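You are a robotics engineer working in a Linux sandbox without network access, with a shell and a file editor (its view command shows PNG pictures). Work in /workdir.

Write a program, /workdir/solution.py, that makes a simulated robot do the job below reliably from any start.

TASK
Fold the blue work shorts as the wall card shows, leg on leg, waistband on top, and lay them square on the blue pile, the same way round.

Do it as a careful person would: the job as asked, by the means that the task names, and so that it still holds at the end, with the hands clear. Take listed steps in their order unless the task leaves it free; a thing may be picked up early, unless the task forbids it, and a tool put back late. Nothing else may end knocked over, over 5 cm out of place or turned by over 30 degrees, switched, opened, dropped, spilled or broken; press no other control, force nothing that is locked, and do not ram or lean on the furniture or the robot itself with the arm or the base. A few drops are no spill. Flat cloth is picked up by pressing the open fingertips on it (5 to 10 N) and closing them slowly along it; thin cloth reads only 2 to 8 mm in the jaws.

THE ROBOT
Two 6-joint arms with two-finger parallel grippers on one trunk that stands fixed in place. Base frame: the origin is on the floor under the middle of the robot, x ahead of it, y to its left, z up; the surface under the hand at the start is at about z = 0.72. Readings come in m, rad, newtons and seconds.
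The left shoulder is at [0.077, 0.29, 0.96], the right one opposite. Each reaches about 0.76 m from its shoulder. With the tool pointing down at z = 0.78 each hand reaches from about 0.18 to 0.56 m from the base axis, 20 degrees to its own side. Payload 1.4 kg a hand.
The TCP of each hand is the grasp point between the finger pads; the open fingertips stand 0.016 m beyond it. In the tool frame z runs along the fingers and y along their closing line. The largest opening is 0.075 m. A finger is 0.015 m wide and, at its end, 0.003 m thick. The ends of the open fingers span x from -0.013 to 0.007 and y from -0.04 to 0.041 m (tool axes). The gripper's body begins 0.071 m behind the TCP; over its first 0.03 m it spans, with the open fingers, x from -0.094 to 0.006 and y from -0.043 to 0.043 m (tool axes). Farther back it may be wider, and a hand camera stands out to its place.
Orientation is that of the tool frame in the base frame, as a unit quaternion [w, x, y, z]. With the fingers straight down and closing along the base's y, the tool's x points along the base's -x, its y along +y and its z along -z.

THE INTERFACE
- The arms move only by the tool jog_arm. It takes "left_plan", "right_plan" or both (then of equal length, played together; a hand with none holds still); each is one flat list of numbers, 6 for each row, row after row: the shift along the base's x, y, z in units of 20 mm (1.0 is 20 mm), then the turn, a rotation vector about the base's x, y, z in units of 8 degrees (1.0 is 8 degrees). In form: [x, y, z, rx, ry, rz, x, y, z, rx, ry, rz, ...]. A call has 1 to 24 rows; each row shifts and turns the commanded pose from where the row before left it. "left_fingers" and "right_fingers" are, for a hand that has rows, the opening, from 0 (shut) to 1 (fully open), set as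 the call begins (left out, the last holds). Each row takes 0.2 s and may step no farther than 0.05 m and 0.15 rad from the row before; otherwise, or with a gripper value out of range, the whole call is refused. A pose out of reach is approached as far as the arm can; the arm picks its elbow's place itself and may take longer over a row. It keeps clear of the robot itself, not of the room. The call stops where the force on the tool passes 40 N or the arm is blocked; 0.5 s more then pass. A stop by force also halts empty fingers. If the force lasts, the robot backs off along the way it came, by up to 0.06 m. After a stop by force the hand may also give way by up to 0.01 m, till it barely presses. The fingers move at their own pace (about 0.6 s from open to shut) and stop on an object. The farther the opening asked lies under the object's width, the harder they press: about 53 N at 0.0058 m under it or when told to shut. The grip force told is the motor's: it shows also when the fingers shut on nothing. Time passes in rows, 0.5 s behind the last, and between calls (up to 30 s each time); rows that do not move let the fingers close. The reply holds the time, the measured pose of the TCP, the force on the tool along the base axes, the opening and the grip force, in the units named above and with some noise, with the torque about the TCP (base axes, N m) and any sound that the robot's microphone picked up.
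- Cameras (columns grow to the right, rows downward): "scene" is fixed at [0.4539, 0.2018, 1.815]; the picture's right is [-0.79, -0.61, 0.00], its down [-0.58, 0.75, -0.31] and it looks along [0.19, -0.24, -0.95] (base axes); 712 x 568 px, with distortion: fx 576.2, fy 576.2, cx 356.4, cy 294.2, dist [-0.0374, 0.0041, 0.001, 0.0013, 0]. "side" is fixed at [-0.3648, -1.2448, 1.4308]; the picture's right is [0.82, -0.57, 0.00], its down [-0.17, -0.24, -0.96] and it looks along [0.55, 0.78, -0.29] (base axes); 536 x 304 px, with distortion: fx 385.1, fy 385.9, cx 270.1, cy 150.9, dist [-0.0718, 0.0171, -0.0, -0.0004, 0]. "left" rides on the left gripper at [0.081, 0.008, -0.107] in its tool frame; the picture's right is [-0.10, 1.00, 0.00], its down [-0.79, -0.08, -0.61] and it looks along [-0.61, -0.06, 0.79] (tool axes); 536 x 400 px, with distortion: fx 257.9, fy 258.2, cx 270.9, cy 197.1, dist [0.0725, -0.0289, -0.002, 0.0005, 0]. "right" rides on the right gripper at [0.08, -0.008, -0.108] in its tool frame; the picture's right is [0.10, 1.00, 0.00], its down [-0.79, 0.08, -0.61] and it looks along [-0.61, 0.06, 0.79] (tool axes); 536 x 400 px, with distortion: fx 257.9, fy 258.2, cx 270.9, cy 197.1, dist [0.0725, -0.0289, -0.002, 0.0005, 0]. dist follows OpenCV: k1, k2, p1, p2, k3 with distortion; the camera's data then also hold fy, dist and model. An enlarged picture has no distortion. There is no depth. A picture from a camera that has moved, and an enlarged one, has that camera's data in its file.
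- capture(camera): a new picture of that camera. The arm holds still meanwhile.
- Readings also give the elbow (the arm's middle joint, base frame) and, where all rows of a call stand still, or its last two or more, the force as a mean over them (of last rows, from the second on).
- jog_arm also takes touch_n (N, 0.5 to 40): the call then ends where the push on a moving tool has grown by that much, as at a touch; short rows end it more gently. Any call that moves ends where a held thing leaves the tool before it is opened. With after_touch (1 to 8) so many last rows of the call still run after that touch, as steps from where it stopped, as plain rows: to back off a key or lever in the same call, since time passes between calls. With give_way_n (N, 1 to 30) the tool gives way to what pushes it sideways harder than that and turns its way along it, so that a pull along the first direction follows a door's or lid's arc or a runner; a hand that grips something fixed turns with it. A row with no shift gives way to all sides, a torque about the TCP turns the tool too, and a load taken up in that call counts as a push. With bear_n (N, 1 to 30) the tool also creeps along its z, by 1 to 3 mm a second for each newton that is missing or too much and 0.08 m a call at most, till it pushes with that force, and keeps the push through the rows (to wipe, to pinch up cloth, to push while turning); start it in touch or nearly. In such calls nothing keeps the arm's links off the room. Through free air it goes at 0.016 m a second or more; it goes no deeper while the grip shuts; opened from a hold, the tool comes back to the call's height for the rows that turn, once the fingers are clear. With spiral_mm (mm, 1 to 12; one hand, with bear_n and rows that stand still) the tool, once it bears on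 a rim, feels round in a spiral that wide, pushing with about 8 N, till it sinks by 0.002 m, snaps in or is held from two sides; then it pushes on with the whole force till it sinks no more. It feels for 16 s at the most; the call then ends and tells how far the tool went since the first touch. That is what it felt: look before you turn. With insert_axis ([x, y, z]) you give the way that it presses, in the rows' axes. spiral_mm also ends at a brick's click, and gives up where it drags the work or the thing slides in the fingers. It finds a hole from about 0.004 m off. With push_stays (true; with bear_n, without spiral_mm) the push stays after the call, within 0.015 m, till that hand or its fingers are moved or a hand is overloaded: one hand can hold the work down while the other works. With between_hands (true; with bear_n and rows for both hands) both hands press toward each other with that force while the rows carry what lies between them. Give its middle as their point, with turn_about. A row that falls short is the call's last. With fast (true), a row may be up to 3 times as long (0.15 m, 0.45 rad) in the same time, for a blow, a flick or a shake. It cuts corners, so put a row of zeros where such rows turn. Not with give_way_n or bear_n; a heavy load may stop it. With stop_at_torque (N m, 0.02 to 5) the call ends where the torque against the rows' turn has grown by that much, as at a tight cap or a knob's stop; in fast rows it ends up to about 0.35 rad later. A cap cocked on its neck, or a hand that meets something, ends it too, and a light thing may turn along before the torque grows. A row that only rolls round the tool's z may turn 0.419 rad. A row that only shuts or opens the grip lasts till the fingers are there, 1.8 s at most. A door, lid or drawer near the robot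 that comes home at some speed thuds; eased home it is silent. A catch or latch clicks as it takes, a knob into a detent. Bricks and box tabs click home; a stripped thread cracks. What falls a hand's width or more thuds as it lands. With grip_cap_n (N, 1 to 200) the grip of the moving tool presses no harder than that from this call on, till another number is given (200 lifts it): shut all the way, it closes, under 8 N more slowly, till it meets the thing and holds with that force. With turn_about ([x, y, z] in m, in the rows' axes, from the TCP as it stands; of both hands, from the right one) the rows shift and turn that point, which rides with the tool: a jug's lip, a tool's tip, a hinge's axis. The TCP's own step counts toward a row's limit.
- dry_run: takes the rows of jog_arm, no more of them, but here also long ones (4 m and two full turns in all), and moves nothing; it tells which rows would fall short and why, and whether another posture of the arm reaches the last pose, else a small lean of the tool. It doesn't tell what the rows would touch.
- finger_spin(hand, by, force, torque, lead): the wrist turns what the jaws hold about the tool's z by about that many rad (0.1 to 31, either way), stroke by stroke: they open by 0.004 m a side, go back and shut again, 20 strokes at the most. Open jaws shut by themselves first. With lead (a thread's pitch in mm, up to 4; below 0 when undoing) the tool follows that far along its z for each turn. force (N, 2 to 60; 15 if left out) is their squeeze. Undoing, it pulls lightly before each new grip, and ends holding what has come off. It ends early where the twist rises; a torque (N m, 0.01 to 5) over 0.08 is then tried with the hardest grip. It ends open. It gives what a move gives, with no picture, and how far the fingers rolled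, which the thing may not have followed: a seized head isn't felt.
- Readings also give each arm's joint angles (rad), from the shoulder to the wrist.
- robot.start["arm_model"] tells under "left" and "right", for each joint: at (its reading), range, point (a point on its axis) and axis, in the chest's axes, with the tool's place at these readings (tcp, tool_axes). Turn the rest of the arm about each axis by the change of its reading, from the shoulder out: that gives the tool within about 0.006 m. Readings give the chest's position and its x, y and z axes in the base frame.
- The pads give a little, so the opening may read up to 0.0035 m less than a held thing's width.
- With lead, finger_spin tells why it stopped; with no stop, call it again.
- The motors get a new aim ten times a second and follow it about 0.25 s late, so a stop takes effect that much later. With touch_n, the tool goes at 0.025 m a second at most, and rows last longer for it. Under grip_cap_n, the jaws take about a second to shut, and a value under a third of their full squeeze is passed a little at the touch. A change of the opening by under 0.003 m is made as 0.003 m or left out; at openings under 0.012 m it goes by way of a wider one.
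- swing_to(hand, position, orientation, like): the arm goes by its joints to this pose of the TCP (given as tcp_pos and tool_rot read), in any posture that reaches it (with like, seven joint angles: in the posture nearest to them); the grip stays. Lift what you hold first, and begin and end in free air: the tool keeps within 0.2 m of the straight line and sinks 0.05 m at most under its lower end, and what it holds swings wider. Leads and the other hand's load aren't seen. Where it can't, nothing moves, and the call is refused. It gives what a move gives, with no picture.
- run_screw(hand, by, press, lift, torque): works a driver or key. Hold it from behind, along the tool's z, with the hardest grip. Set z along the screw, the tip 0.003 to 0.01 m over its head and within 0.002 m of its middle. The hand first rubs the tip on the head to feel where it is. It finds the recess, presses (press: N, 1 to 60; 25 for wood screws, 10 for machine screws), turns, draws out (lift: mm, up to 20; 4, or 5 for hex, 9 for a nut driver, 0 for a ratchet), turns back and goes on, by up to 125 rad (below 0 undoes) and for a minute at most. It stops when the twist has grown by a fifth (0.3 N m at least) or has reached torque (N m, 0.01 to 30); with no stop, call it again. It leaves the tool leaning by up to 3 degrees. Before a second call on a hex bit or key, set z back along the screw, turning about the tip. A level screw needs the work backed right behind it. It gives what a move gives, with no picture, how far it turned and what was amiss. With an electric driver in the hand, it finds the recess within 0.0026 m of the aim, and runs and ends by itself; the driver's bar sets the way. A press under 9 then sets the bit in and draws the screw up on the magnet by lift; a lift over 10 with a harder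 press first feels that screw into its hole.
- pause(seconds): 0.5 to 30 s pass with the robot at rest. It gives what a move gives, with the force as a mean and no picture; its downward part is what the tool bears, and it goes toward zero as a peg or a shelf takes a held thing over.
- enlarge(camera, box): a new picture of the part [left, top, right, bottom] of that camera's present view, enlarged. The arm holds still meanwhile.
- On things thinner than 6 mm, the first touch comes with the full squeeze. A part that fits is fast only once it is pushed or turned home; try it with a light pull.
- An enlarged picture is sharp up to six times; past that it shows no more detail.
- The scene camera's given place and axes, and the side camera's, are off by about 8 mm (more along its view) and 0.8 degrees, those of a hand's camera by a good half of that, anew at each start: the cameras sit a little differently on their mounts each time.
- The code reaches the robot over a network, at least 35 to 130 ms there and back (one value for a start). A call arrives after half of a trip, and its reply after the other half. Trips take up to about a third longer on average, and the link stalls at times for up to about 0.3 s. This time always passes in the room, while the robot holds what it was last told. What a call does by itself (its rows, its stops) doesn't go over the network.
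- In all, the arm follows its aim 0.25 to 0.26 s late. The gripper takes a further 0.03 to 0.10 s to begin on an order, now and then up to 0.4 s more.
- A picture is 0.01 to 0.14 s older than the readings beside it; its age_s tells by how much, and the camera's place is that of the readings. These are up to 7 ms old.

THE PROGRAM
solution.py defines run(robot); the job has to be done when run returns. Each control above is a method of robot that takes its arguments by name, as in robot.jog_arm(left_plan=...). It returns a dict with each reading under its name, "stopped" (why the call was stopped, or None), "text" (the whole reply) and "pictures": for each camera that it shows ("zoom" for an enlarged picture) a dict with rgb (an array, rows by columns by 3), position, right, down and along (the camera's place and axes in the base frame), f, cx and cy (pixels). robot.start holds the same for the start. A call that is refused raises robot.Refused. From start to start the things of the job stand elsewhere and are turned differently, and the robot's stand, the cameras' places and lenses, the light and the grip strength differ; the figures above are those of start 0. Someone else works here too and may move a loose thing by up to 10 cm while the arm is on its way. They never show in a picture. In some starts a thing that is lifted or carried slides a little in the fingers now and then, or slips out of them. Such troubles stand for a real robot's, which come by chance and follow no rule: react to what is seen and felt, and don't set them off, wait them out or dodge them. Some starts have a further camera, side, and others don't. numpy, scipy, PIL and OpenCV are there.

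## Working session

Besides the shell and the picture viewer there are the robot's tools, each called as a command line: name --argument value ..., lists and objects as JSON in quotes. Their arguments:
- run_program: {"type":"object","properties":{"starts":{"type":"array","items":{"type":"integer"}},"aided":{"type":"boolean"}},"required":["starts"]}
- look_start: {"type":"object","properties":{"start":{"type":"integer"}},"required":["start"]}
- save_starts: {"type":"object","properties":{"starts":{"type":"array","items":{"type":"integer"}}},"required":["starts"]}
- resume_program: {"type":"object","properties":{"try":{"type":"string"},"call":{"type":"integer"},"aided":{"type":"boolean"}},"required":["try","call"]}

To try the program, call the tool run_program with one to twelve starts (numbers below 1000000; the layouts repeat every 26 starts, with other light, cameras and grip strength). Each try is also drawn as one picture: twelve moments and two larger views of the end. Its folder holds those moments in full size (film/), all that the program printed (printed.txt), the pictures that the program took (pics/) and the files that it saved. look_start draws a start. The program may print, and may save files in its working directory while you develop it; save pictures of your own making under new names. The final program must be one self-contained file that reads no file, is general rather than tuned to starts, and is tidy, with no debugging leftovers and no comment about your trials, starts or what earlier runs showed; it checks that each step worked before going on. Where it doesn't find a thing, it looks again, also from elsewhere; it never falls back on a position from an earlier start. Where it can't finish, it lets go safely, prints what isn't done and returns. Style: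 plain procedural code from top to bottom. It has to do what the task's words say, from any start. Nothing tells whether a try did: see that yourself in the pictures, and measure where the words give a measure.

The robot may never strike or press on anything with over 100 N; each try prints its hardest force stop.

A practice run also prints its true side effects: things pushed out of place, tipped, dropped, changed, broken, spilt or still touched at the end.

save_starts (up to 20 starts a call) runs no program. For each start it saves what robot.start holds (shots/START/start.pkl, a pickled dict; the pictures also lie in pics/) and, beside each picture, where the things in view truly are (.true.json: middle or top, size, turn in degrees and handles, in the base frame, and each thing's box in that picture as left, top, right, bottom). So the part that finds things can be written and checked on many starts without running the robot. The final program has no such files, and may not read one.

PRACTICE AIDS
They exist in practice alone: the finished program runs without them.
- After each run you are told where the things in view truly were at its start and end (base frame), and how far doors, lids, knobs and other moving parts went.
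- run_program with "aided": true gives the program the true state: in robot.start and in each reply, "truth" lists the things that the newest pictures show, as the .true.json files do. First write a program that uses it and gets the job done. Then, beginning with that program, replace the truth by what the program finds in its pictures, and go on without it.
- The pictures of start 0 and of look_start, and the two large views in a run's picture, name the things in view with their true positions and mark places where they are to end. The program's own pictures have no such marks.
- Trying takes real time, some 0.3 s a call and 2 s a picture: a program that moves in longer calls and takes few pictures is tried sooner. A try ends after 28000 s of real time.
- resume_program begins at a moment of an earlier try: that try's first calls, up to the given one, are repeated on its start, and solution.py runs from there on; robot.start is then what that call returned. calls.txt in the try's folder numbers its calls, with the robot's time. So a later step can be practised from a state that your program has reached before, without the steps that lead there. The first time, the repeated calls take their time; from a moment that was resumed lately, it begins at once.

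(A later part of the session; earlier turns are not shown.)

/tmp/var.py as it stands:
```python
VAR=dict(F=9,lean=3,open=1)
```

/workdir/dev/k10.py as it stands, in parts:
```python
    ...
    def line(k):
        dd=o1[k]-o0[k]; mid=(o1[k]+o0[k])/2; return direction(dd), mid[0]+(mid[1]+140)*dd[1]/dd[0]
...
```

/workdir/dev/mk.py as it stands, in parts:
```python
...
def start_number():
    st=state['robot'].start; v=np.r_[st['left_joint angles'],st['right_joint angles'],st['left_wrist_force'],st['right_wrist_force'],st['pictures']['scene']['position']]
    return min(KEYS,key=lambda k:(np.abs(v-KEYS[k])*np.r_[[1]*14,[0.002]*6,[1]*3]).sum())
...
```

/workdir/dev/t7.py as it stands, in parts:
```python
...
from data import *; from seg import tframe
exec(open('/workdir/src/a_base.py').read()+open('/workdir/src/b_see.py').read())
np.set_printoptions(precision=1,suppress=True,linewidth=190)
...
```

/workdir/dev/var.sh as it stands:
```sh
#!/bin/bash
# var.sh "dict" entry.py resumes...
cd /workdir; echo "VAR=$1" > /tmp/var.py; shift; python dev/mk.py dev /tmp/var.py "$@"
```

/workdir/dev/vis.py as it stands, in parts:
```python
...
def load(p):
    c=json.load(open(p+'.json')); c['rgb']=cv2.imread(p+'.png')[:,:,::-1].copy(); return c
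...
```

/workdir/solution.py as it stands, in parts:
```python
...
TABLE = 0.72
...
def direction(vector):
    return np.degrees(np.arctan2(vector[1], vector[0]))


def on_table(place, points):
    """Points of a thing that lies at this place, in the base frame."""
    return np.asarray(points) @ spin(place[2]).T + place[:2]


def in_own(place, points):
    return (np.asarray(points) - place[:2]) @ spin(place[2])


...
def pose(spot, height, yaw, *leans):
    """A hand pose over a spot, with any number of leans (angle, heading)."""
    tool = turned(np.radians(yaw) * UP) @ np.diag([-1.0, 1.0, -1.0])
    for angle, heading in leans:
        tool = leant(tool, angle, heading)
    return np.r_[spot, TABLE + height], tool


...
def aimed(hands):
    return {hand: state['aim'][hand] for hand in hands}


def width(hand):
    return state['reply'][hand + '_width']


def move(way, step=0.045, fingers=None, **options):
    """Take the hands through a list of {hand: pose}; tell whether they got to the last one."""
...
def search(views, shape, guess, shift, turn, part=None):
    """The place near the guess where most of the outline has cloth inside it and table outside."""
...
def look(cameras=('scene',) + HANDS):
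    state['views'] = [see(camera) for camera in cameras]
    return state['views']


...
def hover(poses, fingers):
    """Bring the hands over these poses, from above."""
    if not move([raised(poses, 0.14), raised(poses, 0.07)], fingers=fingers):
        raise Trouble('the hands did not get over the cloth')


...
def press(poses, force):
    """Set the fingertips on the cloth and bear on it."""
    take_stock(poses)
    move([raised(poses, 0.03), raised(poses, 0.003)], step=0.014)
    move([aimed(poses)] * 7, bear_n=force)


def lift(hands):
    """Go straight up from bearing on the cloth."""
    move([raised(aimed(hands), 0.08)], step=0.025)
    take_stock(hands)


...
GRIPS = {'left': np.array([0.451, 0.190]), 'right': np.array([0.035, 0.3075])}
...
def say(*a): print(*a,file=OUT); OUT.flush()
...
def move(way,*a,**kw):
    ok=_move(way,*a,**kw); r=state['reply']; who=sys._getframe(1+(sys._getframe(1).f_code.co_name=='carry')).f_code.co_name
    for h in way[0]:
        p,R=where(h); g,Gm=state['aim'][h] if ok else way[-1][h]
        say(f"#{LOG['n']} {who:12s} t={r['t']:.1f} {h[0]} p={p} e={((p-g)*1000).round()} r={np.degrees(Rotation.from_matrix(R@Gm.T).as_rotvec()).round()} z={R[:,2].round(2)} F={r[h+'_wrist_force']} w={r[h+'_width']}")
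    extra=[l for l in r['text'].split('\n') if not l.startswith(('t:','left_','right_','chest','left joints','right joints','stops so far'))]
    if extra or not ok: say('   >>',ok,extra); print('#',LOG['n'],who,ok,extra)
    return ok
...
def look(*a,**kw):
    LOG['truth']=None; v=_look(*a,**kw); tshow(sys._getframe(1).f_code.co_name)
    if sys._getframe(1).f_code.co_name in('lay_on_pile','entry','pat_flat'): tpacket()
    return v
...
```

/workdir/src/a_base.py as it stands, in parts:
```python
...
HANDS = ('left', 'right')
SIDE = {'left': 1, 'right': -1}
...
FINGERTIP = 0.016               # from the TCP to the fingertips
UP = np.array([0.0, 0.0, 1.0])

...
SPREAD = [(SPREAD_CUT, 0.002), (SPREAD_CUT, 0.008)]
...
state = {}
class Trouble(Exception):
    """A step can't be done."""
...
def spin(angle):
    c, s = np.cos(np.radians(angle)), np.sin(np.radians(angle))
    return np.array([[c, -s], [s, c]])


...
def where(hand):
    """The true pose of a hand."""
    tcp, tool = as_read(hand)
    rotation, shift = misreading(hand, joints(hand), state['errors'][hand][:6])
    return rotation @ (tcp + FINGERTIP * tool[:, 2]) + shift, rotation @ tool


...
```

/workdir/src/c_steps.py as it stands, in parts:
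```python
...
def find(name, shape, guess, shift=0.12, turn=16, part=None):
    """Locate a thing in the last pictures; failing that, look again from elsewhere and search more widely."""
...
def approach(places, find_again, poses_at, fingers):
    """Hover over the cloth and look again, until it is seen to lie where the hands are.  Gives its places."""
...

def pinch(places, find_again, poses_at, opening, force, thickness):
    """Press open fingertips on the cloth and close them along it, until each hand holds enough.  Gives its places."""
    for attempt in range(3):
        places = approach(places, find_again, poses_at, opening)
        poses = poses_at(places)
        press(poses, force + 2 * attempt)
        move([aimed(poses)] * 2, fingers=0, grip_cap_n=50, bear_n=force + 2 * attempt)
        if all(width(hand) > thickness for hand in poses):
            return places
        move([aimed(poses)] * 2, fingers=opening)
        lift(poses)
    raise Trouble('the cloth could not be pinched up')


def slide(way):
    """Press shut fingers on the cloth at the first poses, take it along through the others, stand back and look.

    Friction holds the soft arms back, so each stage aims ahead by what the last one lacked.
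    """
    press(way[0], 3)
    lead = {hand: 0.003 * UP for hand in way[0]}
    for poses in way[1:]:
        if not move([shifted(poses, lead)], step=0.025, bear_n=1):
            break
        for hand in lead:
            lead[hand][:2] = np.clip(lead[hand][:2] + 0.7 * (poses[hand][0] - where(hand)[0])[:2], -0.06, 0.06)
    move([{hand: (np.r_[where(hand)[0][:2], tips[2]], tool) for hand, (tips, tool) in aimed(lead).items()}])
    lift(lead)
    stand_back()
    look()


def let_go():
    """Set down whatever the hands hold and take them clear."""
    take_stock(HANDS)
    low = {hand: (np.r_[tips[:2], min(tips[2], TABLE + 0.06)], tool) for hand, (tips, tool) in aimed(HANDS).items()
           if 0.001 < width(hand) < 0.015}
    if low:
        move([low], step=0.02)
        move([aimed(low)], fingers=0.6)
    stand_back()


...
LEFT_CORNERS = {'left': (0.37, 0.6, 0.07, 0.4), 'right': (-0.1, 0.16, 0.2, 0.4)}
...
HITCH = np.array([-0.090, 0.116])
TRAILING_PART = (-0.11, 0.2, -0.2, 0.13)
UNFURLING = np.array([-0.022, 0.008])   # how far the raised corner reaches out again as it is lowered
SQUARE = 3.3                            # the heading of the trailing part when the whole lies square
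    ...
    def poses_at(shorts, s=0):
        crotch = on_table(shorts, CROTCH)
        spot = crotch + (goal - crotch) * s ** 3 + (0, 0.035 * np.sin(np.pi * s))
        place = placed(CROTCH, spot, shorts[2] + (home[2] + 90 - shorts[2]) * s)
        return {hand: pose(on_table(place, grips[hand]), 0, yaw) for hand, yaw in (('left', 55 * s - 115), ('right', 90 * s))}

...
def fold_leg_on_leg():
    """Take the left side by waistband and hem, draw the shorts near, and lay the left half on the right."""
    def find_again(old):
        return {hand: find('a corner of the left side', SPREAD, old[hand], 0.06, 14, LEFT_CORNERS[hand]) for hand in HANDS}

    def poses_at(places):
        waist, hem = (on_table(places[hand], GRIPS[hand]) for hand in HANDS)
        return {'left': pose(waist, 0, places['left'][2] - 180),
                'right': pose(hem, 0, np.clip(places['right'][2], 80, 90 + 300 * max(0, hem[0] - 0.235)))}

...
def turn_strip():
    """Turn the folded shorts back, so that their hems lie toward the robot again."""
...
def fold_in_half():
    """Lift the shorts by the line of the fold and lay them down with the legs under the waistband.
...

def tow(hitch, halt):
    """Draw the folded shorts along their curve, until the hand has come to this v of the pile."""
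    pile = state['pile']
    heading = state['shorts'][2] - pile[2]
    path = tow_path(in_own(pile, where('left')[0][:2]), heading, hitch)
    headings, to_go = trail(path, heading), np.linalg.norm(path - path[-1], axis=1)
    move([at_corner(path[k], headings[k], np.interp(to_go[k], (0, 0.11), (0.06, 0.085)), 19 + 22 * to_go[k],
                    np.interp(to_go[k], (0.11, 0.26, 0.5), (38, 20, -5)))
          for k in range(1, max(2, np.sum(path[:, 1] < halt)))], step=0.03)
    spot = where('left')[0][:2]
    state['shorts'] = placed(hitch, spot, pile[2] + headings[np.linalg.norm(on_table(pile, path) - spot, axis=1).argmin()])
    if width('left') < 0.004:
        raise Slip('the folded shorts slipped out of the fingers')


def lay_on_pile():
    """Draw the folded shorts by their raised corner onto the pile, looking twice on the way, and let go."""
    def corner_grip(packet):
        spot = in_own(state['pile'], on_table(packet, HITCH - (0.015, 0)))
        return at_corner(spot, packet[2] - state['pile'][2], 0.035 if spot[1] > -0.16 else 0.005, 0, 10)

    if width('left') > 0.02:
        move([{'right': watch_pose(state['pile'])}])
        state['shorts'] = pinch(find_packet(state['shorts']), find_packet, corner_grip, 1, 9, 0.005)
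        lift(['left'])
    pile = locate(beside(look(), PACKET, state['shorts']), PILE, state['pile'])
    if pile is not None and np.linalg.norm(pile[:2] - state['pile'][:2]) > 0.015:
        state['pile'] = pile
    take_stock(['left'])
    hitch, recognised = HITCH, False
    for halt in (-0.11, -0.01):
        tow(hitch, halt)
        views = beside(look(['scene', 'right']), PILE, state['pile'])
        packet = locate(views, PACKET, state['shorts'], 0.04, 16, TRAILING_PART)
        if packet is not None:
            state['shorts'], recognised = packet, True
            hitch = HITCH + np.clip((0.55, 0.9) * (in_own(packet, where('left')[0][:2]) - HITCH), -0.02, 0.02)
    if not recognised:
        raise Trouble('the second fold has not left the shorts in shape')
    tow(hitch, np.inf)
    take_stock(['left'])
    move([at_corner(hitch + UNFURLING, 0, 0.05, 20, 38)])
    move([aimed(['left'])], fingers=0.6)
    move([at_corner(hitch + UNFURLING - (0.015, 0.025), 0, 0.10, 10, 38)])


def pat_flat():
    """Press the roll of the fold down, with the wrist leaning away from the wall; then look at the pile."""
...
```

View /workdir/out/a.png

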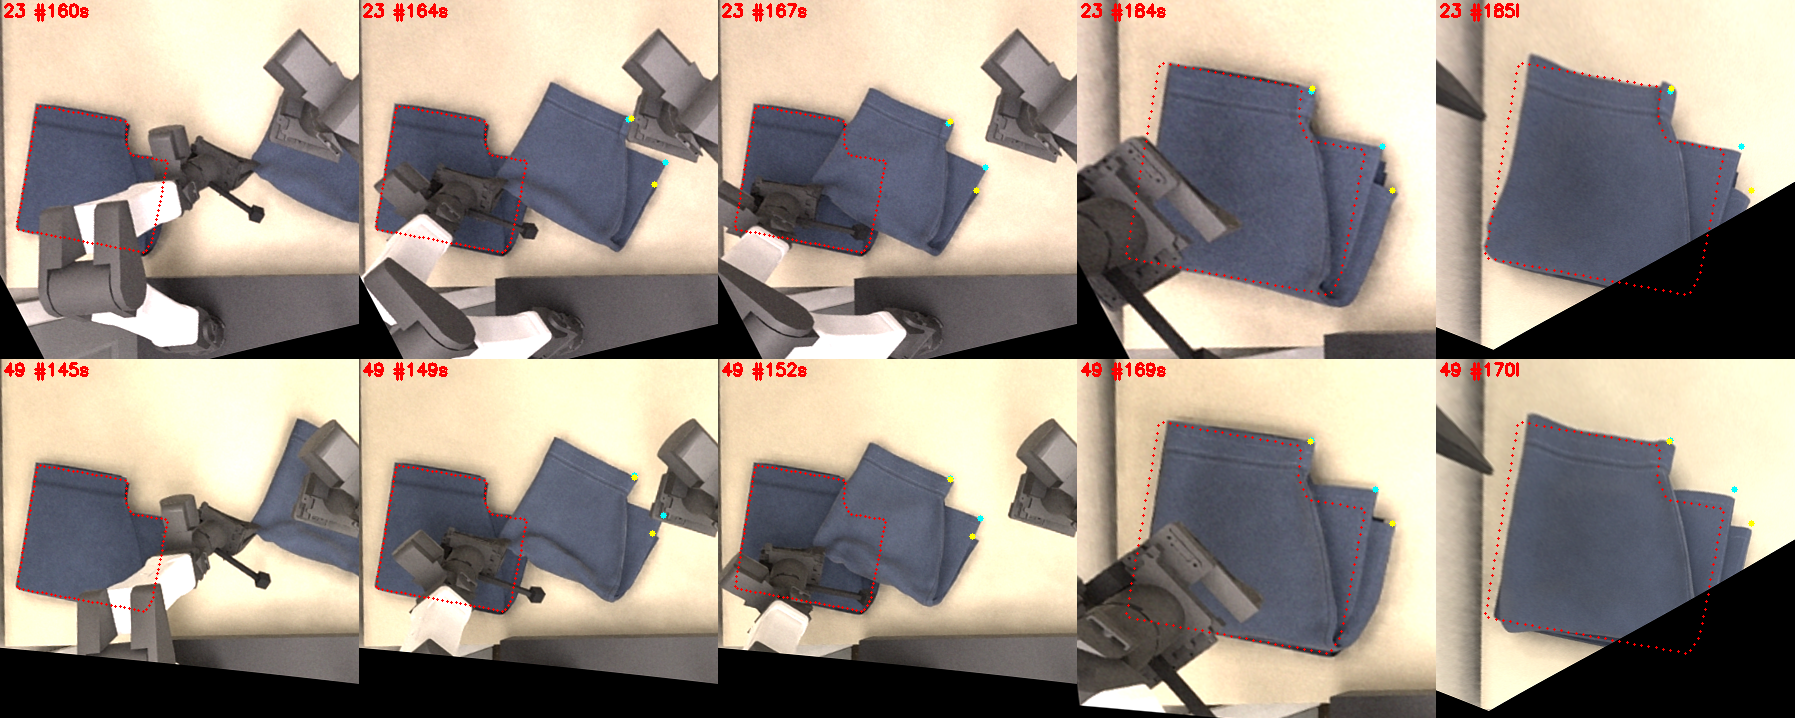

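```bash
cd /workdir; cat > dev/k17.py <<'E'
"final offset from the hand, against what the looks showed"
exec(open('/workdir/dev/off.py').read())
import re
rows=[];names=[]
for R in sys.argv[1:]:
  for d in sorted(glob.glob(f'/workdir/runs/{R}_*'),key=lambda s:int(s.split('start')[1])):
    L=pickle.load(open(d+'/log.pkl','rb')); T=open(d+'/log.txt').read().split('\n'); TP=L.get('pile')
    tr={p['n']:t for p in L['pics'] for t in p['truth'] or [] if 'own_corners' in t}; t=tr[max(tr)]
    if t['lies_open']>0.36: continue
    P=L['states'][max(L['states'])][0]['pile']
    o=in_own(TP,np.array(t['own_corners']+[t['neck']]+t['corners'])[:,:2])*1e3; B,B1,A1,A,N=o[:5]; K=o[5:]
    nl=K[np.argmin(K[:,0]-K[:,1])]; h=np.mean([direction(N-(A+A1)/2)-90,direction(N-nl)])
    pos=lambda l:np.array(re.search(r'p=\[(.*?)\]',l)[1].split(),float)
    isl=lambda l:re.match(r'#\d+ (lay_on_pile|tow) .* l p=',l)
    mv=[l for l in T if isl(l)]; looks=[]
    for i,l in enumerate(T):
        m=re.match(r"#(\d+) locate lay_on_pile \['s', 'r'\] guess \[(.*?)\] -> \[(.*?)\]",l)
        if m:
            p=pos([x for x in T[:i] if isl(x)][-1]); pk=np.array(m[3].split(),float); looks.append([*(in_own(pk,p[:2])*1e3),pk[2]-P[2],(p[2]-TABLE)*1e3,*(in_own(P,p[:2])*1e3)])
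    tow=[l for l in T if l.startswith('TOW')]; own=np.array(re.findall(r'\[(.*?)\]',tow[-1])[1].split(),float)*1e3
    unf=np.array(re.search(r'UNFURLING = np.array\(\[(.*?)\]',open(d+'/solution.py').read())[1].split(','),float)*1e3
    e=np.r_[o.min(0),o.max(0)]-[-139,-158.5,139,158.5]; c=in_own(TP,t['centre'][:2])*1e3
    w=float(mv[-4].split('w=')[1])*1e3
    rows.append([int(R),h,*c,*e,*(own+unf),*(in_own(P,pos(mv[-3])[:2])*1e3),*looks[-2],*looks[-1],*P,w]); names.append(d.split('/')[-1])
pickle.dump((names,np.array(rows)),open('/tmp/k17.pkl','wb'))
E
python dev/k17.py 046 050 052 054; cat > /tmp/r.py <<'E'
import numpy as np,pickle
np.set_printoptions(precision=2,suppress=True,linewidth=200)
names,r=pickle.load(open('/tmp/k17.pkl','rb')); old=(r[:,0]==46)*1.0
h=r[:,1]; c=r[:,2:4]; e=r[:,4:8]; goal=r[:,8:10]; down=r[:,10:12]; L1=r[:,12:18]; L2=r[:,18:24]; P=r[:,24:27]; w=r[:,27]; mid=(e[:,:2]+e[:,2:])/2
def reg(y,name,**F):
    X=np.c_[np.ones(len(y)),old,np.transpose([f-f[old==0].mean() for f in F.values()]).reshape(len(y),-1)]; b=np.linalg.lstsq(X,y,rcond=None)[0]; res=y-X@b; s2=res@res/(len(y)-X.shape[1]); se=np.sqrt(np.diag(np.linalg.inv(X.T@X))*s2)
    print(name,'rsd %.1f'%s2**.5,'c %.1f'%b[0],' '.join(f'{k}({F[k][old==0].mean():.1f}) {x:.2f}±{s:.2f}' for k,x,s in zip(F,b[2:],se[2:]))); return res
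for k,n in enumerate('uv'):
    y=goal[:,k]-mid[:,k]
    reg(y,n); reg(y,n,o2=L2[:,k]); reg(y,n,o2=L2[:,k],o1=L1[:,k]); reg(y,n,o2=L2[:,k],h2=L2[:,2]); res=reg(y,n,o2=L2[:,k],hv=L2[:,5],hu=L2[:,4]); reg(y,n,o2=L2[:,k],px=P[:,0]*1e3,py=P[:,1]*1e3,ph=P[:,2]); reg(y,n,o2=L2[:,k],w=w,z=L2[:,3],other=L2[:,1-k])
reg(h,'h'); reg(h,'h',h2=L2[:,2],hu=L2[:,4]); reg(h,'h',ou=L2[:,0],ov=L2[:,1]); reg(h,'h',px=P[:,0]*1e3,py=P[:,1]*1e3,ph=P[:,2])
E
python /tmp/r.py
cat > dev/p1.py <<'E'

def entry():
    look(); places={'left':np.array([0.46,-0.188,93.677]),'right':np.array([0.548,-0.052,115.944])}
    hem=on_table(places['right'],GRIPS['right']); yaw=96.6
    for tilt,inward,opening in VAR:
        poses={'right':pose(on_table(places['right'],GRIPS['right']-(0,inward)),0,yaw,(tilt,yaw+90))}
        hover(poses,opening); press(poses,7); move([aimed(poses)]*2,fingers=0,grip_cap_n=50,bear_n=7); w=width('right')
        say('VARIANT',tilt,inward,opening,'width',w); print('VARIANT',tilt,inward,opening,'width',w)
        move([aimed(poses)]*2,fingers=opening); lift(poses)
        if w>0.001: break
E
bash dev/var.sh "[(0,0,0.6),(0,0,0.6),(0,0,0.6),(4,0,0.6),(-4,0,0.6),(0,0.01,0.6)]" dev/p1.py 054_start23:86
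```

```text
u rsd 6.3 c -110.7 
u rsd 5.0 c -110.7 o2(-86.4) 0.55±0.12
u rsd 5.0 c -110.7 o2(-86.4) 0.70±0.29 o1(-84.8) -0.18±0.32
u rsd 4.0 c -110.7 o2(-86.4) 0.41±0.10 h2(-31.2) 0.38±0.09
u rsd 4.3 c -110.7 o2(-86.4) 0.53±0.10 hv(-32.1) 0.07±0.11 hu(20.3) -0.19±0.05
u rsd 4.2 c -110.7 o2(-86.4) 0.47±0.10 px(407.0) -0.04±0.02 py(525.6) -0.03±0.01 ph(0.1) -0.19±0.13
u rsd 4.5 c -110.7 o2(-86.4) 0.52±0.13 w(6.9) -1.37±1.27 z(77.7) 1.96±0.63 other(117.4) 0.00±0.08
v rsd 11.1 c 126.3 
v rsd 7.8 c 126.3 o2(117.4) 0.85±0.14
v rsd 7.8 c 126.3 o2(117.4) 1.02±0.27 o1(110.6) -0.23±0.31
v rsd 6.8 c 126.3 o2(117.4) 0.75±0.12 h2(-31.2) 0.48±0.14
v rsd 7.1 c 126.3 o2(117.4) 0.86±0.13 hv(-32.1) 0.02±0.19 hu(20.3) -0.23±0.09
v rsd 7.0 c 126.3 o2(117.4) 0.91±0.13 px(407.0) -0.08±0.03 py(525.6) 0.01±0.02 ph(0.1) -0.27±0.22
v rsd 6.8 c 126.3 o2(117.4) 0.72±0.13 w(6.9) -3.46±1.94 z(77.7) 3.29±0.96 other(-86.4) 0.10±0.20
h rsd 2.5 c -0.1 
h rsd 2.5 c -0.1 h2(-31.2) -0.02±0.13 hu(20.3) 0.01±0.07
h rsd 2.4 c -0.1 ou(-86.4) 0.10±0.06 ov(117.4) -0.08±0.04
h rsd 2.5 c -0.1 px(407.0) 0.01±0.01 py(525.6) -0.00±0.01 ph(0.1) -0.05±0.08
```

resume_program --try "054_start23" --call 86 --aided true

```text
start 23: the program ran to its end; ended at 144 s after 15 calls; force stops 0; side effects: none; picture: runs/055_start23/film.png
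truly, at the start (base frame, m): blue work shorts middle [0.418, 0.023, 0.723], its own corners (two of the hem, then the upper outer ends) [[0.174, 0.335, 0.726], [0.187, -0.299, 0.726], [0.664, -0.171, 0.726], [0.655, 0.222, 0.731]], the middle of its top edge [0.66, 0.028, 0.722], 100% lying open; folded blue work shorts middle [0.365, 0.561, 0.744], turned -99.0 degrees; folded blue work shorts middle [0.349, 0.571, 0.728], turned -102.0 degrees
truly, at the end (base frame, m): blue work shorts middle [0.443, 0.045, 0.724], its own corners (two of the hem, then the upper outer ends) [[0.253, -0.207, 0.722], [0.724, -0.206, 0.723], [0.628, 0.274, 0.725], [0.233, 0.28, 0.73]], the middle of its top edge [0.429, 0.284, 0.722], 91% lying open; folded blue work shorts middle [0.365, 0.561, 0.744], turned -99.0 degrees; folded blue work shorts middle [0.349, 0.571, 0.728], turned -102.0 degrees
truly, parts that move: door lever turns from 0 (shut) to 40 (open) degrees: -0 at the start, -0 to -0 on the way, -0 at the end
VARIANT 0 0 0.6 width 0.0
VARIANT 0 0 0.6 width 0.0021
```

```bash
cd /workdir; python - <<'E'
exec(open('/workdir/dev/off.py').read())
import re
rows=[]
for R in('037','046','050','051','052','054','055'):
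  for d in sorted(glob.glob(f'/workdir/runs/{R}_*'),key=lambda s:int(s.split('start')[1])):
    T=open(d+'/log.txt').read().split('\n')
    for i,l in enumerate(T):
        if re.match(r'#\d+ pinch .* r p=',l) and float(l.split('w=')[1])<0.0035:
            loc=[x for x in T[:i] if 'locate find_again' in x]; tr=[x for x in T[:i] if 'TRUTH approach' in x]
            if not loc or '-> [' not in loc[-1]: continue
            pl=np.array(re.search(r'-> \[(.*?)\]',loc[-1])[1].split(),float); B=np.array(eval(re.search(r'(\[\[.*?\]\])',tr[-1])[1]))[0]
            pr=[x for x in T[:i] if re.match(r'#\d+ press .* r p=',x)][-1]; g=lambda s,k:np.array(re.search(k+r'=\[(.*?)\]',s)[1].replace(',',' ').split(),float)
            p=g(pr,'p'); hem=on_table(pl,GRIPS['right']); yaw=np.clip(pl[2],80,90+300*max(0,hem[0]-0.235))
            rows.append([float(l.split('w=')[1])*1e3,pl[2],pl[2]-yaw,hem[0]*1e3,*((p[:2]-B[:2])@spin(pl[2])*1e3),(B[2]-.72)*1e3,(p[2]-.72)*1e3,g(pr,'F')[2],g(pr,' z')[0]*57,*g(l,' e')[:2]])
            if rows[-1][0]<1.8: print(d[-11:],np.round(rows[-1],1))
r=np.array(rows); ok=r[r[:,0]>1]; print('w leg mismatch x du dv Bz pz F tilt ex ey',len(ok)); print(np.percentile(ok,[0,10,50,90,100],axis=0).round(1))
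E
```

```text
046_start18 [  0.  115.   14.6 269.5  35.6 -11.1   2.    2.   10.1   0.    3.   -1. ]
050_start35 [  0.  112.7  13.4 265.8  34.8 -10.2   2.    1.    9.    0.    3.    1. ]
050_start44 [  1.7 115.4  14.2 272.1  30.7 -12.3   2.    1.   11.    0.    7.   -0. ]
050_start45 [  1.7 112.4  14.2 262.3  34.3  -8.7   2.    3.    9.    0.    8.    2. ]
054_start23 [  0.  115.9  19.6 256.2  44.9 -17.4   2.    0.    9.8   0.6   7.    1. ]
w leg mismatch x du dv Bz pz F tilt ex ey 59
[[  1.7 107.6   0.  245.8  21.  -19.7   2.   -1.    7.5  -0.6   3.   -2. ]
 [  2.  109.7   6.  255.   29.4 -15.8   2.    0.    8.4   0.    8.    0. ]
 [  2.2 112.4  13.2 266.   34.  -11.5   2.    2.    9.6   0.   10.    2. ]
 [  2.6 115.4  15.9 292.2  40.6  -8.2   2.    3.   11.    0.6  12.    4. ]
 [  3.4 125.6  19.9 341.9  45.2  37.9  36.    3.   12.5   0.6  15.    7. ]]
```

```bash
cd /workdir; python - <<'E'
p='src/c_steps.py'; s=open(p).read()
a=s.index("def pinch("); b=s.index("def slide(")
s=s[:a]+'''def pinch(places, find_again, poses_at, opening, force, thickness):
    """Press open fingertips on the cloth and close them along it, until each hand holds enough.  Gives its places.

    A hand that comes up empty tries again a little to the side, while the other one holds on.
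    """
    def empty_at(places):
        return {hand: (tips + aside, tool) for hand, (tips, tool) in poses_at(places).items() if not thickness < width(hand) < OPEN}

    for attempt, aside in enumerate(((0, 0, 0), (0.007, 0.005, 0), (-0.003, -0.006, 0), (0.012, -0.003, 0), (0.003, 0.01, 0))):
        places = approach(places, find_again, empty_at, opening)
        poses = empty_at(places)
        press(poses, force + attempt)
        move([aimed(poses)] * 2, fingers=0, grip_cap_n=50, bear_n=force + attempt)
        poses = empty_at(places)
        if not poses:
            return places
        move([aimed(poses)] * 2, fingers=opening)
        lift(poses)
    raise Trouble('the cloth could not be pinched up')


'''+s[b:]
s=s.replace("""        return {hand: find('a corner of the left side', SPREAD, old[hand], 0.06, 14, LEFT_CORNERS[hand]) for hand in HANDS}
""","""        return old | {hand: find('a corner of the left side', SPREAD, old[hand], 0.06, 14, LEFT_CORNERS[hand])
                      for hand in HANDS if width(hand) > OPEN}
""")
s=s.replace("if width('left') > 0.02:","if width('left') > OPEN:").replace("if 0.001 < width(hand) < 0.015}","if 0.001 < width(hand) < OPEN}")
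s=s.replace("""            hitch = HITCH + np.clip((0.55, 0.9) * (in_own(packet, where('left')[0][:2]) - HITCH), -0.02, 0.02)
""","""            hitch = hitch_on(packet)
""")
s=s.replace("def tow(hitch, halt):",'''def hitch_on(packet):
    """Where the hand holds the folded shorts, allowing for the slack that comes out as they swing into line."""
    seen, askew = in_own(packet, where('left')[0][:2]), state['pile'][2] - packet[2]
    return HITCH + np.clip((0.4, 0.75) * (seen - HITCH) + 0.00045 * (31 - askew), -0.02, 0.02)


def tow(hitch, halt):''')
s=s.replace("np.array([-0.022, 0.008])","np.array([-0.022, 0.010])")
open(p,'w').write(s)
p='src/a_base.py'; s=open(p).read()
s=s.replace("UP = np.array(","OPEN = 0.02                     # fingers farther apart than this hold no cloth\nUP = np.array(",1)
open(p,'w').write(s)
E
for r in 046_start18 050_start35 054_start23; do grep -n "TRUTH slide\|locate bring_leg" runs/$r/log.txt | cut -c1-130 | head -9| tail -2; done; sed -n '/^def bring_leg/,/^    nearest/p' src/c_steps.py | tail -3
```

```text
101:#76 locate bring_leg ['s', 'l', 'r'] guess [ 0.56  -0.215 92.63 ] -> [  0.561  -0.132 114.205] agree 0.96 differ 0.00 doubt [0
194:#134 TRUTH slide [[0.194, -0.07, 0.739], [0.188, -0.074, 0.722], [0.682, -0.048, 0.723], [0.676, -0.057, 0.735]] top 0.744 cen
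101:#76 locate bring_leg ['s', 'l', 'r'] guess [ 0.578 -0.163 94.777] -> [  0.563  -0.101 112.141] agree 1.00 differ 0.00 doubt [0
194:#134 TRUTH slide [[0.199, -0.064, 0.73], [0.201, -0.078, 0.722], [0.693, -0.027, 0.723], [0.678, -0.046, 0.732]] top 0.751 cen
105:#82 locate bring_leg ['s', 'l', 'r'] guess [ 0.556 -0.149 92.481] -> [  0.548  -0.072 115.117] agree 1.00 differ 0.00 doubt [0
199:#140 TRUTH slide [[0.23, -0.117, 0.735], [0.226, -0.129, 0.722], [0.705, -0.017, 0.723], [0.707, -0.026, 0.738]] top 0.749 cen
    """
    body = find('the turned shorts', SPREAD, state['shorts'], part=BODY)
    nearest = max(0.235, state['home'][0])
```

```bash
cd /workdir; cat > dev/p2.py <<'E'

def entry():
    globals()['bring_leg']=lambda:{'left':np.array([0.46,-0.188,93.677]),'right':np.array([0.548,-0.052,115.944])}
    look(); fold_leg_on_leg(); turn_strip(); fold_in_half(); lay_on_pile(); pat_flat(); print('done')
E
python dev/mk.py dev dev/p2.py 054_start23:86
```

```text
(no output)
```

resume_program --try "054_start23" --call 86 --aided true

```text
start 23: the program ran to its end; ended at 271 s after 115 calls; force stops 0; side effects: none; picture: runs/056_start23/film.png
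truly, at the start (base frame, m): blue work shorts middle [0.418, 0.023, 0.723], its own corners (two of the hem, then the upper outer ends) [[0.174, 0.335, 0.726], [0.187, -0.299, 0.726], [0.664, -0.171, 0.726], [0.655, 0.222, 0.731]], the middle of its top edge [0.66, 0.028, 0.722], 100% lying open; folded blue work shorts middle [0.365, 0.561, 0.744], turned -99.0 degrees; folded blue work shorts middle [0.349, 0.571, 0.728], turned -102.0 degrees
truly, at the end (base frame, m): blue work shorts middle [0.359, 0.592, 0.761], its own corners (two of the hem, then the upper outer ends) [[0.354, 0.394, 0.763], [0.427, 0.428, 0.758], [0.488, 0.507, 0.755], [0.499, 0.501, 0.766]], the middle of its top edge [0.531, 0.689, 0.765], 32% lying open; folded blue work shorts middle [0.365, 0.561, 0.744], turned -99.0 degrees; folded blue work shorts middle [0.349, 0.571, 0.728], turned -102.0 degrees
truly, parts that move: door lever turns from 0 (shut) to 40 (open) degrees: -0 at the start, -0 to -0 on the way, -0 at the end
done
```

```bash
cd /workdir; grep -E " (pinch|lift) |find_again" runs/056_start23/log.txt | head -14 | cut -c1-170; python dev/k11.py 056 | head -1; grep LAYERS runs/056_start23/log.txt | tail -1
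cat > dev/miss.py <<'E'

PLAN={0:('fold_leg_on_leg',1,'right'),9:('fold_leg_on_leg',2,'right'),11:('fold_leg_on_leg',1,'left'),18:('fold_leg_on_leg',3,'right'),3:('fold_in_half',1,'left'),5:('fold_in_half',1,'right')}
CNT={}
_press=press
def press(poses,force):
    if sys._getframe(1).f_code.co_name=='pinch':
        who=sys._getframe(2).f_code.co_name; CNT[who]=CNT.get(who,0)+1; st,n,hand=PLAN[start_number()]
        if who==st and CNT[who]<=n:
            say('INDUCED MISS',st,hand); poses=dict(poses); poses[hand]=(poses[hand][0]+(0,SIDE[hand]*(0.07 if who=='fold_leg_on_leg' else 0.085),0),poses[hand][1])
    _press(poses,force)
E
python dev/mk.py dev dev/miss.py
```

```text
#93 locate find_again ['s', 'l', 'r'] guess [ 0.46  -0.188 93.677] -> [ 0.461 -0.187 93.826] agree 0.96 differ 0.00 doubt [0.053 0.043 0.408] n 85
#93 locate find_again ['s', 'l', 'r'] guess [  0.548  -0.052 115.944] -> [  0.548  -0.052 115.722] agree 1.00 differ 0.00 doubt [0.038 0.039 0.398] n 97
#96 pinch        t=131.6 l p=[0.251 0.247 0.721] e=[10. -3. -2.] r=[ 1. -2. -0.] z=[ 0.03  0.02 -1.  ] F=[0.1, -0.8, 9.9] w=0.0029
#96 pinch        t=131.6 r p=[ 0.266 -0.154  0.719] e=[11. -0. -4.] r=[-0. -2.  0.] z=[ 0.03 -0.   -1.  ] F=[-1.5, -0.1, 9.7] w=0.0
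#97 pinch        t=133.1 r p=[ 0.271 -0.153  0.72 ] e=[15.  1. -3.] r=[-0. -3.  0.] z=[ 0.05 -0.01 -1.  ] F=[0.3, 0.5, 8.0] w=0.0447
#98 lift         t=134.5 r p=[ 0.256 -0.16   0.789] e=[  0.  -6. -14.] r=[-1.  1.  0.] z=[-0.01 -0.02 -1.  ] F=[0.8, 0.3, -1.7] w=0.045
#102 locate find_again ['s', 'l', 'r'] guess [  0.548  -0.052 115.722] -> [  0.541  -0.071 111.627] agree 1.00 differ 0.00 doubt [0.064 0.057 0.644] n 75
#105 pinch        t=142.4 r p=[ 0.252 -0.145  0.719] e=[ 3.  2. -4.] r=[-0. -1. -0.] z=[ 0.02 -0.01 -1.  ] F=[-1.1, -0.6, 9.9] w=0.0013
#106 pinch        t=143.7 r p=[ 0.248 -0.148  0.72 ] e=[-1. -0. -3.] r=[-1. -1. -0.] z=[ 0.01 -0.02 -1.  ] F=[-1.2, 0.8, 10.8] w=0.0447
#107 lift         t=145.1 r p=[ 0.243 -0.151  0.789] e=[ -6.  -3. -14.] r=[-1.  0. -0.] z=[-0.   -0.01 -1.  ] F=[0.3, 0.8, -2.9] w=0.045
#111 locate find_again ['s', 'l', 'r'] guess [  0.541  -0.071 111.627] -> [  0.542  -0.063 113.109] agree 0.86 differ 0.00 doubt [0.066 0.051 0.538] n 97
#114 pinch        t=153.3 r p=[ 0.25  -0.158  0.72 ] e=[ 7. -1. -3.] r=[-1. -0.  0.] z=[ 0.   -0.01 -1.  ] F=[-1.2, 0.1, 11.6] w=0.0018
#152 lift         t=197.7 l p=[0.599 0.105 0.787] e=[  0.  -1. -16.] r=[1. 0. 0.] z=[ 0.28 -0.3  -0.91] F=[-4.3, 1.7, -0.6] w=0.0
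#152 lift         t=197.7 r p=[0.272 0.007 0.787] e=[  9.   2. -16.] r=[-1.  0.  0.] z=[-0.    0.2  -0.98] F=[-0.1, -0.3, -1.9] w=0.0
056_start23  headings [-2.5 -2.6 -4.8] edges [-8. -8.  5.  6.] size [8. 8.] mid [ 0. -3.] centre [-11.  30.] nl [-124.  165.] nr [-147. -111.] own [-85. 124.] top 0.778
#201 LAYERS hitch [ -74. -119.] B-B' [-67. -44.] A-A' [12. -4.] B' [  71. -128.] edges [-8. -8.  5.  6.] heading 0.8 top 0.778
```

run_program --starts '[0,9,11,18,3,5]' --aided true

```text
start 0: the program ran to its end; ended at 226 s after 179 calls; force stops 0; side effects: none; picture: runs/057_start0/film.png
truly, at the start (base frame, m): blue work shorts middle [0.415, -0.03, 0.723], its own corners (two of the hem, then the upper outer ends) [[0.185, 0.293, 0.727], [0.169, -0.341, 0.727], [0.651, -0.234, 0.727], [0.661, 0.158, 0.731]], the middle of its top edge [0.657, -0.036, 0.722], 100% lying open
truly, at the end (base frame, m): blue work shorts middle [0.388, 0.548, 0.761], its own corners (two of the hem, then the upper outer ends) [[0.466, 0.385, 0.755], [0.491, 0.4, 0.763], [0.547, 0.496, 0.757], [0.543, 0.509, 0.771]], the middle of its top edge [0.526, 0.691, 0.759], 31% lying open; folded blue work shorts middle [0.408, 0.53, 0.744], turned -83.0 degrees; folded blue work shorts middle [0.39, 0.53, 0.728], turned -86.0 degrees
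truly, parts that move: door lever turns from 0 (shut) to 40 (open) degrees: -0 at the start, -0 to -0 on the way, -0 at the end
The shorts lie folded on the pile.

start 9: the program ran to its end; ended at 245 s after 188 calls; force stops 1, the hardest at 40 N; side effects: none; picture: runs/057_start9/film.png
truly, at the start (base frame, m): blue work shorts middle [0.496, 0.024, 0.723], its own corners (two of the hem, then the upper outer ends) [[0.252, 0.336, 0.726], [0.264, -0.298, 0.726], [0.741, -0.17, 0.727], [0.733, 0.223, 0.731]], the middle of its top edge [0.738, 0.028, 0.722], 100% lying open
truly, at the end (base frame, m): blue work shorts middle [0.374, 0.599, 0.761], its own corners (two of the hem, then the upper outer ends) [[0.426, 0.43, 0.753], [0.448, 0.428, 0.756], [0.534, 0.546, 0.755], [0.524, 0.548, 0.768]], the middle of its top edge [0.52, 0.738, 0.764], 31% lying open; folded blue work shorts middle [0.388, 0.592, 0.744], turned -88.0 degrees; folded blue work shorts middle [0.369, 0.589, 0.728], turned -91.0 degrees; door lever middle [-0.011, 0.816, 1.021], turned to -0.0 degrees (shut 0.0, open 40.0)
truly, parts that move: door lever turns from 0 (shut) to 40 (open) degrees: -0 at the start, -0 to -0 on the way, -0 at the end
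# 92 pinch False ['stopped in row 1 (right hand): the force on the tool passed its limit at 40 N (the readings are from after the stop); the commanded pose is now the measured one']
The shorts lie folded on the pile.

start 11: the program ran to its end; ended at 235 s after 179 calls; force stops 0; side effects: none; picture: runs/057_start11/film.png
truly, at the start (base frame, m): blue work shorts middle [0.421, 0.045, 0.723], its own corners (two of the hem, then the upper outer ends) [[0.183, 0.362, 0.726], [0.183, -0.272, 0.726], [0.662, -0.154, 0.727], [0.662, 0.239, 0.731]], the middle of its top edge [0.663, 0.045, 0.722], 100% lying open; folded blue work shorts middle [0.394, 0.563, 0.744], turned -82.0 degrees; folded blue work shorts middle [0.376, 0.564, 0.728], turned -84.0 degrees
truly, at the end (base frame, m): blue work shorts middle [0.37, 0.577, 0.761], its own corners (two of the hem, then the upper outer ends) [[0.436, 0.402, 0.758], [0.495, 0.444, 0.757], [0.535, 0.539, 0.756], [0.52, 0.538, 0.773]], the middle of its top edge [0.507, 0.722, 0.771], 32% lying open; folded blue work shorts middle [0.394, 0.563, 0.744], turned -82.0 degrees; folded blue work shorts middle [0.376, 0.564, 0.728], turned -84.0 degrees
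truly, parts that move: door lever turns from 0 (shut) to 40 (open) degrees: -0 at the start, -0 to -0 on the way, -0 at the end
The shorts lie folded on the pile.

start 18: the program ran to its end; ended at 248 s after 197 calls; force stops 0; side effects: none; picture: runs/057_start18/film.png
truly, at the start (base frame, m): blue work shorts middle [0.441, -0.081, 0.723], its own corners (two of the hem, then the upper outer ends) [[0.192, 0.227, 0.727], [0.214, -0.406, 0.727], [0.689, -0.271, 0.727], [0.675, 0.121, 0.731]], the middle of its top edge [0.683, -0.073, 0.722], 100% lying open
truly, at the end (base frame, m): blue work shorts middle [0.36, 0.51, 0.761], its own corners (two of the hem, then the upper outer ends) [[0.396, 0.322, 0.762], [0.425, 0.334, 0.76], [0.506, 0.442, 0.754], [0.51, 0.445, 0.768]], the middle of its top edge [0.519, 0.634, 0.763], 31% lying open; folded blue work shorts middle [0.366, 0.474, 0.744], turned -95.0 degrees; folded blue work shorts middle [0.346, 0.48, 0.728], turned -97.0 degrees
truly, parts that move: door lever turns from 0 (shut) to 40 (open) degrees: -0 at the start, -0 to -0 on the way, -0 at the end
The shorts lie folded on the pile.

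start 3: the program ran to its end; ended at 239 s after 179 calls; force stops 0; side effects: none; picture: runs/057_start3/film.png
truly, at the start (base frame, m): blue work shorts middle [0.477, 0.014, 0.723], its own corners (two of the hem, then the upper outer ends) [[0.225, 0.32, 0.726], [0.254, -0.314, 0.726], [0.727, -0.173, 0.727], [0.709, 0.219, 0.731]], the middle of its top edge [0.719, 0.025, 0.722], 100% lying open; folded blue work shorts middle [0.489, 0.534, 0.744], turned -99.0 degrees; 22 mm equal elbow middle [0.554, -0.496, 1.048], turned -106.0 degrees
truly, at the end (base frame, m): blue work shorts middle [0.475, 0.566, 0.761], its own corners (two of the hem, then the upper outer ends) [[0.507, 0.376, 0.753], [0.525, 0.387, 0.76], [0.61, 0.481, 0.757], [0.614, 0.496, 0.77]], the middle of its top edge [0.638, 0.675, 0.761], 31% lying open; folded blue work shorts middle [0.489, 0.534, 0.744], turned -99.0 degrees; folded blue work shorts middle [0.473, 0.544, 0.728], turned -102.0 degrees
truly, parts that move: door lever turns from 0 (shut) to 40 (open) degrees: -0 at the start, -0 to -0 on the way, -0 at the end
The shorts lie folded on the pile.

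start 5: the program ran to its end; ended at 242 s after 183 calls; force stops 0; side effects: none; picture: runs/057_start5/film.png
truly, at the start (base frame, m): blue work shorts middle [0.548, 0.026, 0.723], its own corners (two of the hem, then the upper outer ends) [[0.315, 0.346, 0.727], [0.306, -0.288, 0.727], [0.787, -0.176, 0.727], [0.792, 0.217, 0.731]], the middle of its top edge [0.79, 0.022, 0.722], 100% lying open
truly, at the end (base frame, m): blue work shorts middle [0.471, 0.596, 0.761], its own corners (two of the hem, then the upper outer ends) [[0.528, 0.424, 0.753], [0.534, 0.413, 0.76], [0.616, 0.52, 0.757], [0.605, 0.524, 0.769]], the middle of its top edge [0.632, 0.711, 0.764], 31% lying open; folded blue work shorts middle [0.485, 0.569, 0.744], turned -93.0 degrees; folded blue work shorts middle [0.464, 0.572, 0.728], turned -96.0 degrees; door lever middle [0.039, 0.816, 1.021], turned to -0.0 degrees (shut 0.0, open 40.0)
truly, parts that move: door lever turns from 0 (shut) to 40 (open) degrees: -0 at the start, -0 to -0 on the way, -0 at the end
The shorts lie folded on the pile.
```

```bash
cd /workdir; python dev/k11.py 057; for d in runs/057_*; do grep LAYERS $d/log.txt | tail -1 | cut -c30-90; done; grep -E "^#(8[1-5]|9[0-4]) (pinch|press|lift)" runs/057_start9/log.txt | cut -c1-150; bash dev/var.sh "[(4,0,0.6),(4,0.005,0.6),(2,0,0.6),(-4,0,0.6)]" dev/p1.py 054_start23:86
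```

```text
057_start0   headings [-1.2  0.4  2.6] edges [ -3.   8.  -2. -13.] size [  0. -20.] mid [-3. -2.] centre [-18.  20.] nl [-142.  143.] nr [-129. -127.] own [-91. 111.] top 0.779
057_start3   headings [ 1.1 -0.3 -2. ] edges [ -5.   5. -10.   6.] size [-4.  1.] mid [-8.  6.] centre [-19.  29.] nl [-134.  164.] nr [-144. -103.] own [-90. 119.] top 0.778
057_start5   headings [-3.5 -3.4 -4.5] edges [-9.  5.  0.  7.] size [ -0. -10.] mid [-3.  4.] centre [-15.  26.] nl [-128.  166.] nr [-148.  -96.] own [-97. 120.] top 0.779
057_start9   headings [0.7 1.4 1.1] edges [  8.  -7.   5. -17.] size [ -6. -11.] mid [  7. -14.] centre [-14.   7.] nl [-131.  135.] nr [-126. -139.] own [-95. 114.] top 0.78
057_start11  headings [-1.6 -1.4 -0.3] edges [ -7.  -7.  -3. -10.] size [ 8. -6.] mid [-6. -9.] centre [-22.  17.] nl [-145.  149.] nr [-146. -128.] own [-93. 115.] top 0.79
057_start18  headings [1.7 1.1 0.1] edges [10. 10.  7. 14.] size [-1.  3.] mid [ 7. 11.] centre [-9. 35.] nl [-129.  167.] nr [-128. -115.] own [-83. 125.] top 0.781
[-0.5 -0.4 -0.5 -0.5 -7.1 -0.9 -0.8] [1.8 1.7 2.3 4.4 7.9 5.9 8.6]
.] B-B' [-27. -12.] A-A' [-2. 13.] B' [  63. -132.] edges [ -
.] B-B' [-66. -29.] A-A' [-15.   2.] B' [  67. -127.] edges [
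.] B-B' [-28. -13.] A-A' [4. 3.] B' [  57. -147.] edges [10. 
.] B-B' [-17. -13.] A-A' [ 2. 15.] B' [  59. -143.] edges [ -
.] B-B' [-7. 11.] A-A' [-11.   3.] B' [  57. -147.] edges [-9
.] B-B' [-22.   3.] A-A' [-10.   2.] B' [  51. -149.] edges [
#81 press        t=107.1 l p=[0.278 0.247 0.725] e=[-0.  0.  2.] r=[ 0.  0. -1.] z=[-0.  0. -1.] F=[0.6, 0.3, 1.7] w=0.045
#81 press        t=107.1 r p=[ 0.283 -0.237  0.723] e=[ 1. -1. -0.] r=[-0.  0. -0.] z=[-0. -0. -1.] F=[0.3, 0.7, 1.9] w=0.045
#82 press        t=109.2 l p=[0.278 0.247 0.721] e=[ 0.  1. -2.] r=[ 1. -0. -0.] z=[ 0.    0.01 -1.  ] F=[-2.6, 0.3, 10.1] w=0.0446
#82 press        t=109.2 r p=[ 0.282 -0.238  0.72 ] e=[-0. -1. -3.] r=[-0.  0. -0.] z=[-0.01 -0.   -1.  ] F=[-1.9, 0.6, 9.9] w=0.045
#83 pinch        t=110.8 l p=[0.29  0.247 0.721] e=[12.  0. -2.] r=[ 1. -2. -1.] z=[ 0.04  0.02 -1.  ] F=[-1.2, -0.1, 8.9] w=0.0029
#83 pinch        t=110.8 r p=[ 0.279 -0.238  0.719] e=[-3. -2. -4.] r=[-0.  1.  0.] z=[-0.01 -0.01 -1.  ] F=[-3.0, 0.3, 10.8] w=0.0
#84 pinch        t=112.0 r p=[ 0.299 -0.232  0.721] e=[16.  4. -2.] r=[ 0. -3.  0.] z=[ 0.05  0.   -1.  ] F=[1.5, 2.2, 8.5] w=0.0446
#85 lift         t=113.4 r p=[ 0.28  -0.24   0.791] e=[ -2.  -4. -12.] r=[-1.  0.  0.] z=[-0.01 -0.02 -1.  ] F=[0.3, -0.3, -2.7] w=0.045
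#90 press        t=118.0 r p=[ 0.286 -0.231  0.721] e=[-1. -0. -2.] r=[0. 0. 0.] z=[-0.  0. -1.] F=[-0.2, -0.4, 2.5] w=0.045
#91 press        t=120.0 r p=[ 0.286 -0.231  0.719] e=[-1.  0. -4.] r=[-0.  0.  0.] z=[-0. -0. -1.] F=[-1.9, 0.6, 12.1] w=0.045
#92 pinch        t=121.0 r p=[ 0.281 -0.233  0.72 ] e=[-5. -2. -3.] r=[-0.  1. -0.] z=[-0.02 -0.01 -1.  ] F=[0.7, -0.6, 0.4] w=0.0007
#93 pinch        t=122.2 r p=[ 0.262 -0.238  0.722] e=[-19.  -5.   2.] r=[-1.  4. -0.] z=[-0.09 -0.02 -1.  ] F=[-4.4, 0.7, 7.6] w=0.0443
#94 lift         t=123.6 r p=[ 0.28  -0.233  0.797] e=[-1.  0. -3.] r=[ 0.  0. -0.] z=[-0.02 -0.01 -1.  ] F=[-0.8, 0.5, -2.0] w=0.0446
```

resume_program --try "054_start23" --call 86 --aided true

```text
start 23: the program ran to its end; ended at 168 s after 27 calls; force stops 0; side effects: none; picture: runs/058_start23/film.png
truly, at the start (base frame, m): blue work shorts middle [0.418, 0.023, 0.723], its own corners (two of the hem, then the upper outer ends) [[0.174, 0.335, 0.726], [0.187, -0.299, 0.726], [0.664, -0.171, 0.726], [0.655, 0.222, 0.731]], the middle of its top edge [0.66, 0.028, 0.722], 100% lying open; folded blue work shorts middle [0.365, 0.561, 0.744], turned -99.0 degrees; folded blue work shorts middle [0.349, 0.571, 0.728], turned -102.0 degrees
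truly, at the end (base frame, m): blue work shorts middle [0.441, 0.044, 0.723], its own corners (two of the hem, then the upper outer ends) [[0.23, -0.214, 0.722], [0.724, -0.206, 0.723], [0.628, 0.275, 0.725], [0.233, 0.278, 0.73]], the middle of its top edge [0.429, 0.283, 0.722], 93% lying open; folded blue work shorts middle [0.365, 0.561, 0.744], turned -99.0 degrees; folded blue work shorts middle [0.349, 0.571, 0.728], turned -102.0 degrees
VARIANT 4 0 0.6 width 0.0
VARIANT 4 0.005 0.6 width 0.0
VARIANT 2 0 0.6 width 0.0
VARIANT -4 0 0.6 width 0.0018
```

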